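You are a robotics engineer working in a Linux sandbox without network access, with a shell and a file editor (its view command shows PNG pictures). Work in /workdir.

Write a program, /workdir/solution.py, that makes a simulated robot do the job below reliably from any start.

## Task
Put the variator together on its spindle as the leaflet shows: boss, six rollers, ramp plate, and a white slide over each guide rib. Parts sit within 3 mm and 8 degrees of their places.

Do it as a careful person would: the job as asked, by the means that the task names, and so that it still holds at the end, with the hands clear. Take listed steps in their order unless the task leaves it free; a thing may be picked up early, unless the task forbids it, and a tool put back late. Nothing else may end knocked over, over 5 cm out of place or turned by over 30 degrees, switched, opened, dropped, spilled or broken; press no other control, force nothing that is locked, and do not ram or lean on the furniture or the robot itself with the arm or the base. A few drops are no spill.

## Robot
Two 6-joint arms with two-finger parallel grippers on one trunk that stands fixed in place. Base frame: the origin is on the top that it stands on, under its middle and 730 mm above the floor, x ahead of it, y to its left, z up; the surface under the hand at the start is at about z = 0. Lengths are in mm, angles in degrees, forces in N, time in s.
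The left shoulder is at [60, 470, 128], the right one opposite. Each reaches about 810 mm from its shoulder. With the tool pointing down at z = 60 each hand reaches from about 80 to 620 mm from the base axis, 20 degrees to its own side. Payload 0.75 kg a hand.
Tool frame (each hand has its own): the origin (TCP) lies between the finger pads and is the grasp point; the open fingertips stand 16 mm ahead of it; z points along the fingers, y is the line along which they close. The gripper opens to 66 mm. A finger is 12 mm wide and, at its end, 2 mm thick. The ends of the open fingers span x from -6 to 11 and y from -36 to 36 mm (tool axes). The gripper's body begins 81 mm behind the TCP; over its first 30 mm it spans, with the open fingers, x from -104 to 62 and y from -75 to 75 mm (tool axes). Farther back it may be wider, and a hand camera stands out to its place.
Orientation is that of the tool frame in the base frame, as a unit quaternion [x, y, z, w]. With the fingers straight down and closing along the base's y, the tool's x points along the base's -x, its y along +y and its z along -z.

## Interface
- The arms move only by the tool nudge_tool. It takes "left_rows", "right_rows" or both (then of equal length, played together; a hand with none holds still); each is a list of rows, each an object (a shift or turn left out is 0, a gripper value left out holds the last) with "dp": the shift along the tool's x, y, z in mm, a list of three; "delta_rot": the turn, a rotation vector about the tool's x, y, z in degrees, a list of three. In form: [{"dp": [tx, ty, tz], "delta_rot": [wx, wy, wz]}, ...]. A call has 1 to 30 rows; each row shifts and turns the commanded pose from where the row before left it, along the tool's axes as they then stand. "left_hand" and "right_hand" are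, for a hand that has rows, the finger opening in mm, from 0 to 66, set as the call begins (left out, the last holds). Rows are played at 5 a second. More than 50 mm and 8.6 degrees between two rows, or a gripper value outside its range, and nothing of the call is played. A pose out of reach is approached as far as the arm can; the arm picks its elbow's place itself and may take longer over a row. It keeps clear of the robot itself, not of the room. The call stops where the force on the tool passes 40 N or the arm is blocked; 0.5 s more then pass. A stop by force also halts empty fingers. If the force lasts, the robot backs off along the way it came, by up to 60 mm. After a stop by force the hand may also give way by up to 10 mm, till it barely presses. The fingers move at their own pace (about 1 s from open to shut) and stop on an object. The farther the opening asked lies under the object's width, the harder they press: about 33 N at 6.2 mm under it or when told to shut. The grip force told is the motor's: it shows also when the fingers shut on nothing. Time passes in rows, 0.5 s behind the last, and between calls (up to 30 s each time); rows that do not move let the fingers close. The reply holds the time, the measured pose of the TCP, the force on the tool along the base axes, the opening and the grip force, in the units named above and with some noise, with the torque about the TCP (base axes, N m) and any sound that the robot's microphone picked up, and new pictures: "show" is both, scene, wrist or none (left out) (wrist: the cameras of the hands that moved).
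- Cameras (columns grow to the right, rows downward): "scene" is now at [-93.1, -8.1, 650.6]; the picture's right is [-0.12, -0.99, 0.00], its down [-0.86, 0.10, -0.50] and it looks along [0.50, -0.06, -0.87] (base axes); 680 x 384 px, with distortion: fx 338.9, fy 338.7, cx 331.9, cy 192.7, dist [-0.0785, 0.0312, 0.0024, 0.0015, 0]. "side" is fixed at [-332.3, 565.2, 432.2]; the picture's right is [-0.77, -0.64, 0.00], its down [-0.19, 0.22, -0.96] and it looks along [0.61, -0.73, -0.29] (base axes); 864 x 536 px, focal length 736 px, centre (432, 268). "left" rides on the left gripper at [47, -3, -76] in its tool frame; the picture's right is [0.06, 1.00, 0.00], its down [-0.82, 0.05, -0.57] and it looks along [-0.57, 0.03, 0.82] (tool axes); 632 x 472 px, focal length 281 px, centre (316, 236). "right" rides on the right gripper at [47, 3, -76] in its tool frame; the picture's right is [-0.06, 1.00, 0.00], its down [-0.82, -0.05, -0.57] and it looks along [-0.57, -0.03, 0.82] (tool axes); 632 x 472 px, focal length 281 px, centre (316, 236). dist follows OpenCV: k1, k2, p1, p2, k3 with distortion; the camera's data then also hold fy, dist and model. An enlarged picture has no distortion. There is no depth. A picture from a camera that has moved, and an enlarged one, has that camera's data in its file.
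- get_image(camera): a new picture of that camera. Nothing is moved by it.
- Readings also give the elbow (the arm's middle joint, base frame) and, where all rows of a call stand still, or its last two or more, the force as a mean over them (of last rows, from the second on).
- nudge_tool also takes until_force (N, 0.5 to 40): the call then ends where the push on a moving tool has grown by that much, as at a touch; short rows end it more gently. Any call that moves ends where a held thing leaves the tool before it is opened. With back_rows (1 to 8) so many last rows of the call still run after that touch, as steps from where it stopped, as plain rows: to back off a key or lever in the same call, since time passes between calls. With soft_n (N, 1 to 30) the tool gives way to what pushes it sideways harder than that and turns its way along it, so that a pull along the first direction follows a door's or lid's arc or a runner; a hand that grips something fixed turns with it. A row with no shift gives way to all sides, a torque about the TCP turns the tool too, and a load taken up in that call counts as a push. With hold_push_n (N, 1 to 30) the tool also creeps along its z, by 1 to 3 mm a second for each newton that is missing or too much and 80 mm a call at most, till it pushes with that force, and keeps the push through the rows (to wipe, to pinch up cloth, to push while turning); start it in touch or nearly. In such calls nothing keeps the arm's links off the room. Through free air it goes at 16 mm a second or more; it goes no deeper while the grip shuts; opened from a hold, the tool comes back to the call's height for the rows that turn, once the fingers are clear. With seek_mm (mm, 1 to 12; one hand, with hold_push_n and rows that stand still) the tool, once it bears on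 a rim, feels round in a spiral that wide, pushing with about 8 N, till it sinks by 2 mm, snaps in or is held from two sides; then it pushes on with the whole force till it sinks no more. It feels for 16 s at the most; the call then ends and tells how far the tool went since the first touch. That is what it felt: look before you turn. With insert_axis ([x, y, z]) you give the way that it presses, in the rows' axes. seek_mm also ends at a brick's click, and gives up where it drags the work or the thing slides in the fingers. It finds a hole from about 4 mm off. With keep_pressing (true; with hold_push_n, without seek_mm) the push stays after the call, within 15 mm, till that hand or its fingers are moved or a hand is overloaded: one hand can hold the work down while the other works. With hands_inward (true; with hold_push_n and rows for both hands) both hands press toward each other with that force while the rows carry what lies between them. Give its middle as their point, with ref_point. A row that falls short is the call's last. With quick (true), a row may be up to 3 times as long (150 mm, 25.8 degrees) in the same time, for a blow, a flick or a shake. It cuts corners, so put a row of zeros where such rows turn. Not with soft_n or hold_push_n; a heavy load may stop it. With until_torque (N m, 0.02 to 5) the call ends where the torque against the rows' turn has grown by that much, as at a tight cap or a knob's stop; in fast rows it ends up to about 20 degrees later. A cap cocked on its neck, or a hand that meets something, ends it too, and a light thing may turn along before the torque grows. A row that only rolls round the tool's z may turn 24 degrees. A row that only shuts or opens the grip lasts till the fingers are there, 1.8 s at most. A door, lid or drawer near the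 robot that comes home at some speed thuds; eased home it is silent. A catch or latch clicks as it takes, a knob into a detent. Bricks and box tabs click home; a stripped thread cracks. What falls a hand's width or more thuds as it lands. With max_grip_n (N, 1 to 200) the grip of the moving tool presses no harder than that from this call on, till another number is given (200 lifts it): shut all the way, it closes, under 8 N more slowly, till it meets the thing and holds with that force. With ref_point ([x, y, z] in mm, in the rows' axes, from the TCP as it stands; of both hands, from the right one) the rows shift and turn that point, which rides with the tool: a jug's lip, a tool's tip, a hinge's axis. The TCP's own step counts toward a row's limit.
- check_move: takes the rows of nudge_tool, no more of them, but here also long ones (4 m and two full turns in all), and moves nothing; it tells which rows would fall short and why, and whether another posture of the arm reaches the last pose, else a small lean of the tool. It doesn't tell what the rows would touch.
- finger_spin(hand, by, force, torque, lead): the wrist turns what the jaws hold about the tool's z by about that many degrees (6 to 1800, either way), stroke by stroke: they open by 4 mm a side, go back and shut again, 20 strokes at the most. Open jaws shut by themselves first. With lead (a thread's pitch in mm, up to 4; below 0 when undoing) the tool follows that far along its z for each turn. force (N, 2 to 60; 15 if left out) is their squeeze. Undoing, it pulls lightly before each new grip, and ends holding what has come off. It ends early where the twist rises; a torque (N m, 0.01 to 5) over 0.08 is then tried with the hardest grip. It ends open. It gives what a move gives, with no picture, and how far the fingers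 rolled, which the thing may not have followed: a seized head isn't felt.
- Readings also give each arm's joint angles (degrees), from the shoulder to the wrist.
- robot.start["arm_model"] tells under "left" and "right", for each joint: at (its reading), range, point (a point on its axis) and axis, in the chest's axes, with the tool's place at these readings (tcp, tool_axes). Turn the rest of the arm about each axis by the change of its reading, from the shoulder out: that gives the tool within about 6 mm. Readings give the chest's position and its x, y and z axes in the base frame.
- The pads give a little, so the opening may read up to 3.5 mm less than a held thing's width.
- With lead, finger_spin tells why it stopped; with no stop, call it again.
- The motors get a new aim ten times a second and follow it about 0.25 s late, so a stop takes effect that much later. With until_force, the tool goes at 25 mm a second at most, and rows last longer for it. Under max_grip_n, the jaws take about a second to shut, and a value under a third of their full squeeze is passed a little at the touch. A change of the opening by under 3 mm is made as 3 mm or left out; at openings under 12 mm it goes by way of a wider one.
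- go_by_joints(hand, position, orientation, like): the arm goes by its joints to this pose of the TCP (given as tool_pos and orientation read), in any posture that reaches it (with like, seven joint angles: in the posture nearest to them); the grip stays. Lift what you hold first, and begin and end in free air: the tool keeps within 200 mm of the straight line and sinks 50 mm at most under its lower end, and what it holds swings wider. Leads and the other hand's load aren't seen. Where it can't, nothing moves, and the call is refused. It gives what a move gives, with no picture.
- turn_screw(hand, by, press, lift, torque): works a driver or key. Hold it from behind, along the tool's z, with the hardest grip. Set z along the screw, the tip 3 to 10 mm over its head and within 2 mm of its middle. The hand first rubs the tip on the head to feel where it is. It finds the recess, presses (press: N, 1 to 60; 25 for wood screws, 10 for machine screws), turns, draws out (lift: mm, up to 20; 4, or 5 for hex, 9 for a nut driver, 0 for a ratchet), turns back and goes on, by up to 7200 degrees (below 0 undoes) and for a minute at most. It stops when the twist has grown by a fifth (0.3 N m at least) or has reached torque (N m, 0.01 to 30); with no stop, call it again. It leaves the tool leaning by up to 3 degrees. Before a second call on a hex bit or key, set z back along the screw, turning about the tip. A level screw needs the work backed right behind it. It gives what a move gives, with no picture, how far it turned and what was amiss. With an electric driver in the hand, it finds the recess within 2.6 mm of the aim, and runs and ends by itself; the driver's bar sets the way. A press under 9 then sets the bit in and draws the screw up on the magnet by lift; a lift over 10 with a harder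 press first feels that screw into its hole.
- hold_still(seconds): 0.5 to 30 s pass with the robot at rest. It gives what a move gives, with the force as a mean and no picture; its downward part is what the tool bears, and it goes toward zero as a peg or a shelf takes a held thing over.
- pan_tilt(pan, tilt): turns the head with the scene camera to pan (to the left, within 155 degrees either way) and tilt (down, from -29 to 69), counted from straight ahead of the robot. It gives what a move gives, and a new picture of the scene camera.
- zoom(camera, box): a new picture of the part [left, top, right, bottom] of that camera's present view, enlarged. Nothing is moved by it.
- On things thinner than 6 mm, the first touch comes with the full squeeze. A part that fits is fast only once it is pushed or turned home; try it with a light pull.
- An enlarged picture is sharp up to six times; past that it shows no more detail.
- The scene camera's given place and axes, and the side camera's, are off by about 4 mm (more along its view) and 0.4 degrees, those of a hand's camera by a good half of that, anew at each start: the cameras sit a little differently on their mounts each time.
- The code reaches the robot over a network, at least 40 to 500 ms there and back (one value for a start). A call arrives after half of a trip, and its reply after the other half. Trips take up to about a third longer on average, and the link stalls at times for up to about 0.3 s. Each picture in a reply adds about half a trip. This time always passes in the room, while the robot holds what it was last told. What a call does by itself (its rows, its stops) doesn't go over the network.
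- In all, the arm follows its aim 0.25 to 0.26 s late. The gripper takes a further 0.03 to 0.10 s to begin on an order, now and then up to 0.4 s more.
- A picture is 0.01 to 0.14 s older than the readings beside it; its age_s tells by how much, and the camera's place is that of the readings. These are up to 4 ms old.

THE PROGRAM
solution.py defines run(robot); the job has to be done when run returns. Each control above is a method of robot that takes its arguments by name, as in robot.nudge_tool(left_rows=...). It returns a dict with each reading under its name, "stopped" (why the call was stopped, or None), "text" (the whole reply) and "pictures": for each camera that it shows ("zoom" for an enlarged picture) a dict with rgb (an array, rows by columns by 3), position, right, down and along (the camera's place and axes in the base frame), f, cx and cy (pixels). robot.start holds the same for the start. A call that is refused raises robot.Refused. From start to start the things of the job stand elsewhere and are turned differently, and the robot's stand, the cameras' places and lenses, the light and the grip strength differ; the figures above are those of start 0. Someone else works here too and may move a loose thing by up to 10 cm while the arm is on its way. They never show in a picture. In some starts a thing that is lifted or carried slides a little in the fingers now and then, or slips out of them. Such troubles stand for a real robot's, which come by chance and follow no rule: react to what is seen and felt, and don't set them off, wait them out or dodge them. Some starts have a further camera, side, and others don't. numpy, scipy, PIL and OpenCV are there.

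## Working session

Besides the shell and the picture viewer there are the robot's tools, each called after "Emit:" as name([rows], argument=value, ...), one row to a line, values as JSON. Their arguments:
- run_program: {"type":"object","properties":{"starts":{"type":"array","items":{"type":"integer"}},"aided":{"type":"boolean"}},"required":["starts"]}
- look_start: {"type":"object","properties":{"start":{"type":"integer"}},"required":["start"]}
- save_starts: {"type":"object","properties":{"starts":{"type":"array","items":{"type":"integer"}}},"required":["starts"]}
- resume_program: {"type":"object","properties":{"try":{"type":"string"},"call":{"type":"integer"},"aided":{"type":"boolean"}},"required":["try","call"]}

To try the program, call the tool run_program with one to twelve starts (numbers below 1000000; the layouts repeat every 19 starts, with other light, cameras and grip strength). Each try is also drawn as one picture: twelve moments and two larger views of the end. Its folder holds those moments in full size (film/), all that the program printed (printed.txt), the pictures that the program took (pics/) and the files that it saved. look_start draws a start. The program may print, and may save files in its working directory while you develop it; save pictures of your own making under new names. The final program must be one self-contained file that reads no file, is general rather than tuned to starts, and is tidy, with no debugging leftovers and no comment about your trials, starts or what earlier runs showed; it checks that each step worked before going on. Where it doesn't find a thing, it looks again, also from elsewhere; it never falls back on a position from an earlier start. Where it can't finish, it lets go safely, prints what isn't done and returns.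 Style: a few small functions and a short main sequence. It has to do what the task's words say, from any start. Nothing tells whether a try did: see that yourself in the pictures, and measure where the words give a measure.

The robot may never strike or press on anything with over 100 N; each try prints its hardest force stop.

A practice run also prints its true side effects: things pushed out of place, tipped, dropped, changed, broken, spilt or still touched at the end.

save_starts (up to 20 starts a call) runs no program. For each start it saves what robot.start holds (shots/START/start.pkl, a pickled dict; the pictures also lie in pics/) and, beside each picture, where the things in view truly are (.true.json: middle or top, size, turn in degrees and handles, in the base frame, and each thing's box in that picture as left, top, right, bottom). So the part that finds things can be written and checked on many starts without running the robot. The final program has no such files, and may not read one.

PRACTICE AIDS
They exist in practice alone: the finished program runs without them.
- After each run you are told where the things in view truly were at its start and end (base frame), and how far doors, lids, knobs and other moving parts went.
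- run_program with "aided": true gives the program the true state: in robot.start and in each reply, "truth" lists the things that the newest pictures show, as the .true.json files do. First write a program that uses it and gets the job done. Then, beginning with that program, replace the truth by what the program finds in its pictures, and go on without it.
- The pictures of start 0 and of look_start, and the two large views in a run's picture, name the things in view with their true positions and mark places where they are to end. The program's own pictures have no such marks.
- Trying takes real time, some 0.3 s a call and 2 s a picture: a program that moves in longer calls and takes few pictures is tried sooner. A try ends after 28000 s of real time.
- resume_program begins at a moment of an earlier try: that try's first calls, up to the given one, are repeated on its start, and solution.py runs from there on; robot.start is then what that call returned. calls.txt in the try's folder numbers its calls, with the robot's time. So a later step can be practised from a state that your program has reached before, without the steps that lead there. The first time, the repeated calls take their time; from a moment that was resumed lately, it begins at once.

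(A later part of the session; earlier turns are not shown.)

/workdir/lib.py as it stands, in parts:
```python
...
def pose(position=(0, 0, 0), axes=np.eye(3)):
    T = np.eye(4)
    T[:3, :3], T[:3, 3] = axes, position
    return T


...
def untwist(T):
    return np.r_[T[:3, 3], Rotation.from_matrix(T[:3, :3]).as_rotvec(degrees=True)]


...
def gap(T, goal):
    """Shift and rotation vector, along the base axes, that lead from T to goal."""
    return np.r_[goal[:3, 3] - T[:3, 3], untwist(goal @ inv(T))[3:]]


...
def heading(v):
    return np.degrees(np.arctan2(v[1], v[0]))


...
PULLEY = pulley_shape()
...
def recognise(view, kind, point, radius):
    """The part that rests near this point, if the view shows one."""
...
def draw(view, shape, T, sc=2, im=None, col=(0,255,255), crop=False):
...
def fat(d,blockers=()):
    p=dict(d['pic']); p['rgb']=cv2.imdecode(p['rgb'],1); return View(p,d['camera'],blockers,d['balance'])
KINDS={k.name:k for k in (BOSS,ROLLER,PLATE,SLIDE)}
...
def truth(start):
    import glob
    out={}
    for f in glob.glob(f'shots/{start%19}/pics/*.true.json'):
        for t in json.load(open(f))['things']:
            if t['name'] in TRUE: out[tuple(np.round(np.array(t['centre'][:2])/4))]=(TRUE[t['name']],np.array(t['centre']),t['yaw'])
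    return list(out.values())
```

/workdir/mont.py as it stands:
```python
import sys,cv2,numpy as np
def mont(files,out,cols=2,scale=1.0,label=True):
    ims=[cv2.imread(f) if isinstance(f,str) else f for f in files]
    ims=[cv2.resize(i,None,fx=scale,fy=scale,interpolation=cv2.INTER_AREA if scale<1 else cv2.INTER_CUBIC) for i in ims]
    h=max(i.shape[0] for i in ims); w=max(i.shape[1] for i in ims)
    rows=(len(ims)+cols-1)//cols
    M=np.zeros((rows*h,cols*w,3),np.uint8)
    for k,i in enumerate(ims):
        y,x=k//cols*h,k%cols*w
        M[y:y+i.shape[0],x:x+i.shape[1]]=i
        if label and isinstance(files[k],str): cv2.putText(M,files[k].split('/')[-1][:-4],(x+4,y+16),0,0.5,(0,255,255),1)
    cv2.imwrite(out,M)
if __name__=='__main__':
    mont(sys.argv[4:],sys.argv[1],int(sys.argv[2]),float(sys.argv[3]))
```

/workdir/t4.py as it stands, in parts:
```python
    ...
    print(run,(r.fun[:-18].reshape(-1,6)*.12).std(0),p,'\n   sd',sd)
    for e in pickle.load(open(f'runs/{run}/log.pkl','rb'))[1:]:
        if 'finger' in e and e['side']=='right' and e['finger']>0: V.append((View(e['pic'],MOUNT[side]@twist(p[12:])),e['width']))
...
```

Emit:
run_program(starts=[20,26,29])

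```text
start 20: the program ran to its end; ended at 18 s after 26 calls; force stops 0; side effects: none; picture: runs/013_start20/film.png
truly, at the start (base frame, mm): variator boss middle [444.0, 33.0, 19.0], turned 123.0 degrees; ramp plate middle [429.0, -413.0, 7.0], turned -131.0 degrees; roller weight middle [321.0, -430.0, 9.0], turned 3.0 degrees; roller weight middle [205.0, -337.0, 17.0], turned 92.0 degrees; roller weight middle [259.0, -221.0, 17.0], turned 106.0 degrees; roller weight middle [398.0, -297.0, 7.0], turned -143.0 degrees; roller weight middle [437.0, -181.0, 9.0], turned -141.0 degrees; roller weight middle [272.0, -59.0, 9.0], turned -64.0 degrees; plate slide middle [181.0, -70.0, 8.0], turned -23.0 degrees; plate slide middle [231.0, -150.0, 8.0], turned 34.0 degrees; plate slide middle [438.0, -59.0, 8.0], turned -151.0 degrees; float bowl middle [282.0, 380.0, 22.0], turned -90.0 degrees; rocker carrier middle [395.0, 482.0, 21.0], turned -90.0 degrees; lapped cylinder head middle [340.0, 666.0, 76.0], turned -90.0 degrees; bowl nut middle [327.0, 315.0, 7.0], turned -90.0 degrees; jet baffle middle [267.0, 310.0, 5.0], turned -90.0 degrees
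truly, at the end (base frame, mm): variator boss middle [444.0, 33.0, 19.0], turned 123.0 degrees; ramp plate middle [429.0, -413.0, 7.0], turned -131.0 degrees; roller weight middle [321.0, -430.0, 9.0], turned 3.0 degrees; roller weight middle [205.0, -337.0, 17.0], turned 92.0 degrees; roller weight middle [259.0, -221.0, 17.0], turned 106.0 degrees; roller weight middle [398.0, -297.0, 7.0], turned -143.0 degrees; roller weight middle [437.0, -181.0, 9.0], turned -141.0 degrees; roller weight middle [272.0, -59.0, 9.0], turned -64.0 degrees; plate slide middle [181.0, -70.0, 8.0], turned -23.0 degrees; plate slide middle [231.0, -150.0, 8.0], turned 34.0 degrees; plate slide middle [438.0, -59.0, 8.0], turned -151.0 degrees; float bowl middle [282.0, 380.0, 22.0], turned -90.0 degrees; jet baffle middle [267.0, 310.0, 5.0], turned -90.0 degrees; bowl nut middle [327.0, 315.0, 7.0], turned -90.0 degrees; rocker carrier middle [395.0, 482.0, 21.0], turned -90.0 degrees; roller holder middle [245.0, -285.0, 5.0], turned -91.0 degrees

start 26: the program ran to its end; ended at 10 s after 26 calls; force stops 0; side effects: none; picture: runs/013_start26/film.png
truly, at the start (base frame, mm): variator boss middle [236.0, 80.0, 19.0], turned -171.0 degrees; ramp plate middle [381.0, -54.0, 7.0], turned 92.0 degrees; roller weight middle [340.0, -378.0, 9.0], turned -13.0 degrees; roller weight middle [380.0, -173.0, 7.0], turned 144.0 degrees; roller weight middle [131.0, -79.0, 9.0], turned 131.0 degrees; roller weight middle [428.0, -184.0, 9.0], turned 23.0 degrees; roller weight middle [363.0, -191.0, 7.0], turned -94.0 degrees; roller weight middle [29.0, -230.0, 9.0], turned 166.0 degrees; plate slide middle [83.0, -174.0, 8.0], turned 131.0 degrees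; plate slide middle [165.0, -214.0, 8.0], turned 47.0 degrees; plate slide middle [170.0, -79.0, 8.0], turned -22.0 degrees; rocker carrier middle [345.0, 532.0, 21.0], turned -90.0 degrees; scrap tray middle [362.0, 370.0, 12.0], turned -90.0 degrees; roller holder middle [242.0, -245.0, 5.0], turned -90.0 degrees; float bowl middle [232.0, 430.0, 22.0], turned -90.0 degrees; bowl nut middle [277.0, 365.0, 7.0], turned -90.0 degrees
truly, at the end (base frame, mm): variator boss middle [236.0, 80.0, 19.0], turned -171.0 degrees; ramp plate middle [381.0, -54.0, 7.0], turned 92.0 degrees; roller weight middle [340.0, -378.0, 9.0], turned -13.0 degrees; roller weight middle [380.0, -173.0, 7.0], turned 144.0 degrees; roller weight middle [131.0, -79.0, 9.0], turned 131.0 degrees; roller weight middle [428.0, -184.0, 9.0], turned 23.0 degrees; roller weight middle [363.0, -191.0, 7.0], turned -94.0 degrees; roller weight middle [29.0, -230.0, 9.0], turned 166.0 degrees; plate slide middle [83.0, -174.0, 8.0], turned 131.0 degrees; plate slide middle [165.0, -214.0, 8.0], turned 47.0 degrees; plate slide middle [170.0, -79.0, 8.0], turned -22.0 degrees; float bowl middle [232.0, 430.0, 22.0], turned -90.0 degrees; bowl nut middle [277.0, 365.0, 7.0], turned -90.0 degrees; jet baffle middle [217.0, 360.0, 5.0], turned -90.0 degrees; scrap tray middle [362.0, 370.0, 12.0], turned -90.0 degrees; rocker carrier middle [345.0, 532.0, 21.0], turned -90.0 degrees

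start 29: the program ran to its end; ended at 8 s after 27 calls; force stops 0; side effects: none; picture: runs/013_start29/film.png
truly, at the start (base frame, mm): variator boss middle [180.0, -128.0, 19.0], turned -97.0 degrees; ramp plate middle [441.0, -357.0, 7.0], turned 107.0 degrees; roller weight middle [322.0, 31.0, 9.0], turned -162.0 degrees; roller weight middle [482.0, -162.0, 9.0], turned -14.0 degrees; roller weight middle [480.0, 15.0, 9.0], turned 100.0 degrees; roller weight middle [240.0, 8.0, 9.0], turned -124.0 degrees; roller weight middle [181.0, 51.0, 9.0], turned 45.0 degrees; roller weight middle [487.0, -71.0, 9.0], turned -17.0 degrees; plate slide middle [205.0, -89.0, 8.0], turned -119.0 degrees; plate slide middle [439.0, -37.0, 8.0], turned -3.0 degrees; plate slide middle [407.0, -26.0, 8.0], turned 90.0 degrees; new float middle [272.0, 135.0, 11.0], turned -90.0 degrees; cracked float middle [427.0, 230.0, 11.0], turned -90.0 degrees; roller holder middle [292.0, -245.0, 5.0], turned -90.0 degrees; leaflet middle [621.0, -190.0, 133.0], turned -90.0 degrees; leaflet middle [621.0, 260.0, 133.0], turned -90.0 degrees
truly, at the end (base frame, mm): variator boss middle [180.0, -128.0, 19.0], turned -97.0 degrees; ramp plate middle [441.0, -357.0, 7.0], turned 107.0 degrees; roller weight middle [322.0, 31.0, 9.0], turned -162.0 degrees; roller weight middle [482.0, -162.0, 9.0], turned -14.0 degrees; roller weight middle [480.0, 15.0, 9.0], turned 100.0 degrees; roller weight middle [240.0, 8.0, 9.0], turned -124.0 degrees; roller weight middle [181.0, 51.0, 9.0], turned 45.0 degrees; roller weight middle [487.0, -71.0, 9.0], turned -17.0 degrees; plate slide middle [205.0, -89.0, 8.0], turned -119.0 degrees; plate slide middle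 [439.0, -37.0, 8.0], turned -3.0 degrees; plate slide middle [407.0, -26.0, 8.0], turned 90.0 degrees; float bowl middle [282.0, 430.0, 22.0], turned -90.0 degrees; jet baffle middle [267.0, 360.0, 5.0], turned -90.0 degrees; bowl nut middle [327.0, 365.0, 7.0], turned -90.0 degrees; scrap tray middle [412.0, 370.0, 12.0], turned -90.0 degrees; roller holder middle [292.0, -245.0, 5.0], turned -90.0 degrees
```

```bash
cd /workdir && cat > t2.py <<'EOF'
from lib import *
from mont import mont
import sys
ims=[]
for run in sys.argv[1:]:
    v,cam,cam2,W,z,LOG=pickle.load(open(f'runs/{run}/log.pkl','rb')); TR=truth(int(run.split('start')[1])); print(run,untwist(W),gap(cam,cam2))
    for name,p,d in LOG:
        z=fat(d,[(PULLEY,W)]); t=time.time(); sc,part=recognise(z,KINDS[name],p,20 if name in('boss','ramp plate') else 12)
        n,c,yaw=min(TR,key=lambda t:norm(t[1][:2]-part.pose[:2,3])); R=part.pose@inv(part.kind.rests[part.rest])
        print(f'{name:10} {sc:.2f} rest {part.rest} {time.time()-t:.1f}s',part.pose[:3,3],n,part.pose[:3,3]-c,round(heading(R[:2,0])),yaw)
        im=draw(z,part.kind.shape,part.pose,1,crop=True); im=cv2.resize(im,None,fx=150/max(im.shape),fy=150/max(im.shape)); cv2.putText(im,f'{sc:.2f}',(0,12),0,.5,(255,255,255)); ims.append(im)
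mont(ims,'v/a.png',10)
EOF
python3 t2.py 013_start20 013_start26 013_start29
```

```text
013_start20 [ 341.65 -118.01   44.5     0.      0.     30.05] [ 4.38  1.33  1.17 -0.14  0.34  0.  ]
boss       0.17 rest 1 0.2s [ 85.42 374.99  12.  ] slide [-95.58 444.99   4.  ] 90 -23.0
boss       0.14 rest 1 0.2s [ -61.52 -258.18   12.  ] roller [-266.52   78.82   -5.  ] 0 92.0
boss       0.61 rest 0 0.2s [443.82  34.69  19.03] boss [-0.18  1.69  0.03] -2 123.0
boss       0.43 rest 1 0.2s [315.56 -94.2   12.01] roller [ 43.56 -35.2    3.01] 154 -64.0
boss       0.10 rest 0 0.2s [378.89 361.94  19.  ] boss [-65.11 328.94  -0.  ] 0 123.0
boss       0.20 rest 1 0.2s [437.38 -67.88  12.  ] slide [-0.62 -8.88  4.  ] 25 -151.0
boss       0.19 rest 1 0.2s [259.33 311.87  11.99] boss [-184.67  278.87   -7.01] 41 123.0
roller     0.69 rest 0 0.2s [273.75 -56.97   9.  ] roller [ 1.75  2.03 -0.  ] 114 -64.0
roller     0.69 rest 0 0.2s [ 322.58 -425.41    9.  ] roller [ 1.58  4.59 -0.  ] 5 3.0
roller     0.65 rest 0 0.2s [ 261.   -217.96   17.02] roller [2.   3.04 0.02] 107 106.0
roller     0.65 rest 0 0.2s [ 206.82 -332.81   17.03] roller [1.82 4.19 0.03] 90 92.0
roller     0.68 rest 0 0.2s [ 437.43 -178.07    8.99] roller [ 0.43  2.93 -0.01] 42 -141.0
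roller     0.68 rest 1 0.2s [ 398.08 -293.15    7.03] roller [0.08 3.85 0.03] 0 -143.0
roller     0.20 rest 0 0.2s [441.73 180.16   9.01] boss [ -2.27 147.16  -9.99] 85 123.0
ramp plate 0.78 rest 0 0.2s [ 429.5  -407.86   -0.47] ramp plate [ 0.5   5.14 -7.47] 109 -131.0
slide      0.68 rest 0 1.1s [183.67 -67.48   7.45] slide [ 2.67  2.52 -0.55] -21 -23.0
slide      0.70 rest 0 1.1s [ 232.95 -147.07    7.45] slide [ 1.95  2.93 -0.55] 34 34.0
slide      0.37 rest 0 1.1s [270.86 307.02   7.51] boss [-173.14  274.02  -11.49] -48 123.0
slide      0.63 rest 0 1.0s [437.83 -56.55   7.44] slide [-0.17  2.45 -0.56] -152 -151.0
slide      0.31 rest 0 1.0s [466.68  35.07   7.51] boss [ 22.68   2.07 -11.49] 64 123.0
slide      0.30 rest 0 1.0s [315.04 382.86   7.5 ] boss [-128.96  349.86  -11.5 ] -45 123.0
013_start26 [283.18 -74.34  44.5    0.     0.    30.07] [-0.23 -0.09 -5.06 -0.03 -0.23  0.  ]
boss       0.15 rest 1 0.2s [ 94.15 380.15  12.  ] boss [-141.85  300.15   -7.  ] 38 -171.0
boss       0.18 rest 1 0.2s [223.7 408.6  12. ] boss [-12.3 328.6  -7. ] 51 -171.0
boss       0.53 rest 1 0.2s [243.5  -48.03  12.  ] slide [73.5  30.97  4.  ] 1 -22.0
boss       0.58 rest 0 0.2s [229.02  75.    19.02] boss [-6.98 -5.    0.02] -2 -171.0
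boss       0.31 rest 1 0.2s [ 167.07 -209.04   12.  ] slide [2.07 4.96 4.  ] 138 47.0
boss       0.25 rest 1 0.2s [  82.96 -167.06   12.  ] slide [-0.04  6.94  4.  ] 131 131.0
boss       0.27 rest 1 0.2s [168.59 -72.53  12.  ] slide [-1.41  6.47  4.  ] 160 -22.0
roller     0.63 rest 0 0.2s [125.36 -83.17   9.  ] roller [-5.64 -4.17  0.  ] 130 131.0
roller     0.65 rest 0 0.2s [ 332.74 -379.35    9.01] roller [-7.26 -1.35  0.01] 170 -13.0
roller     0.62 rest 0 0.2s [  24.14 -233.06    9.02] roller [-4.86 -3.06  0.02] -11 166.0
roller     0.68 rest 0 0.2s [ 420.08 -186.95    9.  ] roller [-7.92 -2.95 -0.  ] 26 23.0
roller     0.68 rest 1 0.2s [ 355.26 -194.15    7.03] roller [-7.74 -3.15  0.03] 0 -94.0
roller     0.68 rest 1 0.2s [ 371.92 -175.69    7.02] roller [-8.08 -2.69  0.02] 0 144.0
ramp plate 0.75 rest 0 0.2s [373.44 -57.89  -0.38] ramp plate [-7.56 -3.89 -7.38] 93 92.0
slide      0.76 rest 0 1.1s [  77.45 -177.47    7.4 ] slide [-5.55 -3.47 -0.6 ] 131 131.0
slide      0.81 rest 0 1.1s [ 159.37 -217.32    7.47] slide [-5.63 -3.32 -0.53] 47 47.0
slide      0.78 rest 0 1.1s [163.89 -82.47   7.44] slide [-6.11 -3.47 -0.56] -22 -22.0
slide      0.36 rest 0 1.1s [212.7  350.44   7.5 ] boss [-23.3  270.44 -11.5 ] -40 -171.0
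slide      0.33 rest 0 1.0s [243.94  74.74   7.49] boss [  7.94  -5.26 -11.51] -71 -171.0
slide      0.27 rest 0 1.0s [236.74 217.68   7.49] boss [  0.74 137.68 -11.51] 102 -171.0
slide      0.40 rest 4 1.0s [ 11.39 -47.18   8.  ] roller [-119.61   31.82   -1.  ] 17 131.0
013_start29 [334.8  -68.55  44.5    0.     0.    30.11] [ 3.69 -0.6   0.76  0.04  0.26  0.  ]
boss       0.15 rest 1 0.2s [ 94.77 386.88  12.02] roller [-86.23 335.88   3.02] 45 45.0
boss       0.22 rest 1 0.2s [274.78 415.26  11.99] roller [ 93.78 364.26   2.99] 48 45.0
boss       0.51 rest 1 0.2s [294.24 -42.2   12.01] roller [ 54.24 -50.2    3.01] 1 -124.0
boss       0.11 rest 1 0.2s [383.92 345.68  12.01] roller [ 61.92 314.68   3.01] 1 -162.0
boss       0.57 rest 0 0.2s [ 175.18 -125.74   19.  ] boss [-4.82  2.26 -0.  ] -5 -97.0
boss       0.18 rest 1 0.2s [202.32 -75.1   11.99] slide [-2.68 13.9   3.99] 152 -119.0
boss       0.22 rest 1 0.2s [251.36 359.62  12.  ] roller [ 70.36 308.62   3.  ] 45 45.0
roller     0.69 rest 0 0.2s [ 474.75 -159.07    9.02] roller [-7.25  2.93  0.02] 166 -14.0
roller     0.71 rest 0 0.2s [480.01 -69.08   9.02] roller [-6.99  1.92  0.02] 162 -17.0
roller     0.66 rest 0 0.2s [176.02  52.12   9.02] roller [-4.98  1.12  0.02] 44 45.0
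roller     0.66 rest 0 0.2s [235.19   9.58   9.01] roller [-4.81  1.58  0.01] 56 -124.0
roller     0.62 rest 0 0.2s [316.04  32.27   9.02] roller [-5.96  1.27  0.02] 20 -162.0
roller     0.72 rest 0 0.2s [473.02  16.44   9.  ] roller [-6.98  1.44  0.  ] 100 100.0
roller     0.19 rest 0 0.2s [428.02 227.74  17.  ] roller [-51.98 212.74   8.  ] 89 100.0
ramp plate 0.78 rest 0 0.2s [ 434.68 -353.38   -0.47] ramp plate [-6.32  3.62 -7.47] 107 107.0
slide      0.30 rest 3 1.0s [ 185.   -133.35    7.99] boss [  5.    -5.35 -11.01] -118 -97.0
slide      0.63 rest 0 1.0s [201.   -86.46   7.44] slide [-4.    2.54 -0.56] -119 -119.0
slide      0.38 rest 0 1.0s [263.51 355.71   7.51] roller [ 82.51 304.71  -1.49] -42 45.0
slide      0.81 rest 0 1.0s [432.59 -35.15   7.44] slide [-6.41  1.85 -0.56] -3 -3.0
slide      0.76 rest 0 0.9s [400.85 -24.61   7.49] slide [-6.15  1.39 -0.51] 89 90.0
slide      0.27 rest 1 0.9s [293.19 237.06   7.5 ] roller [-28.81 206.06  -1.5 ] -16 -162.0
slide      0.35 rest 2 0.9s [330.56 251.9    7.72] roller [  8.56 220.9   -1.28] 122 -162.0
```

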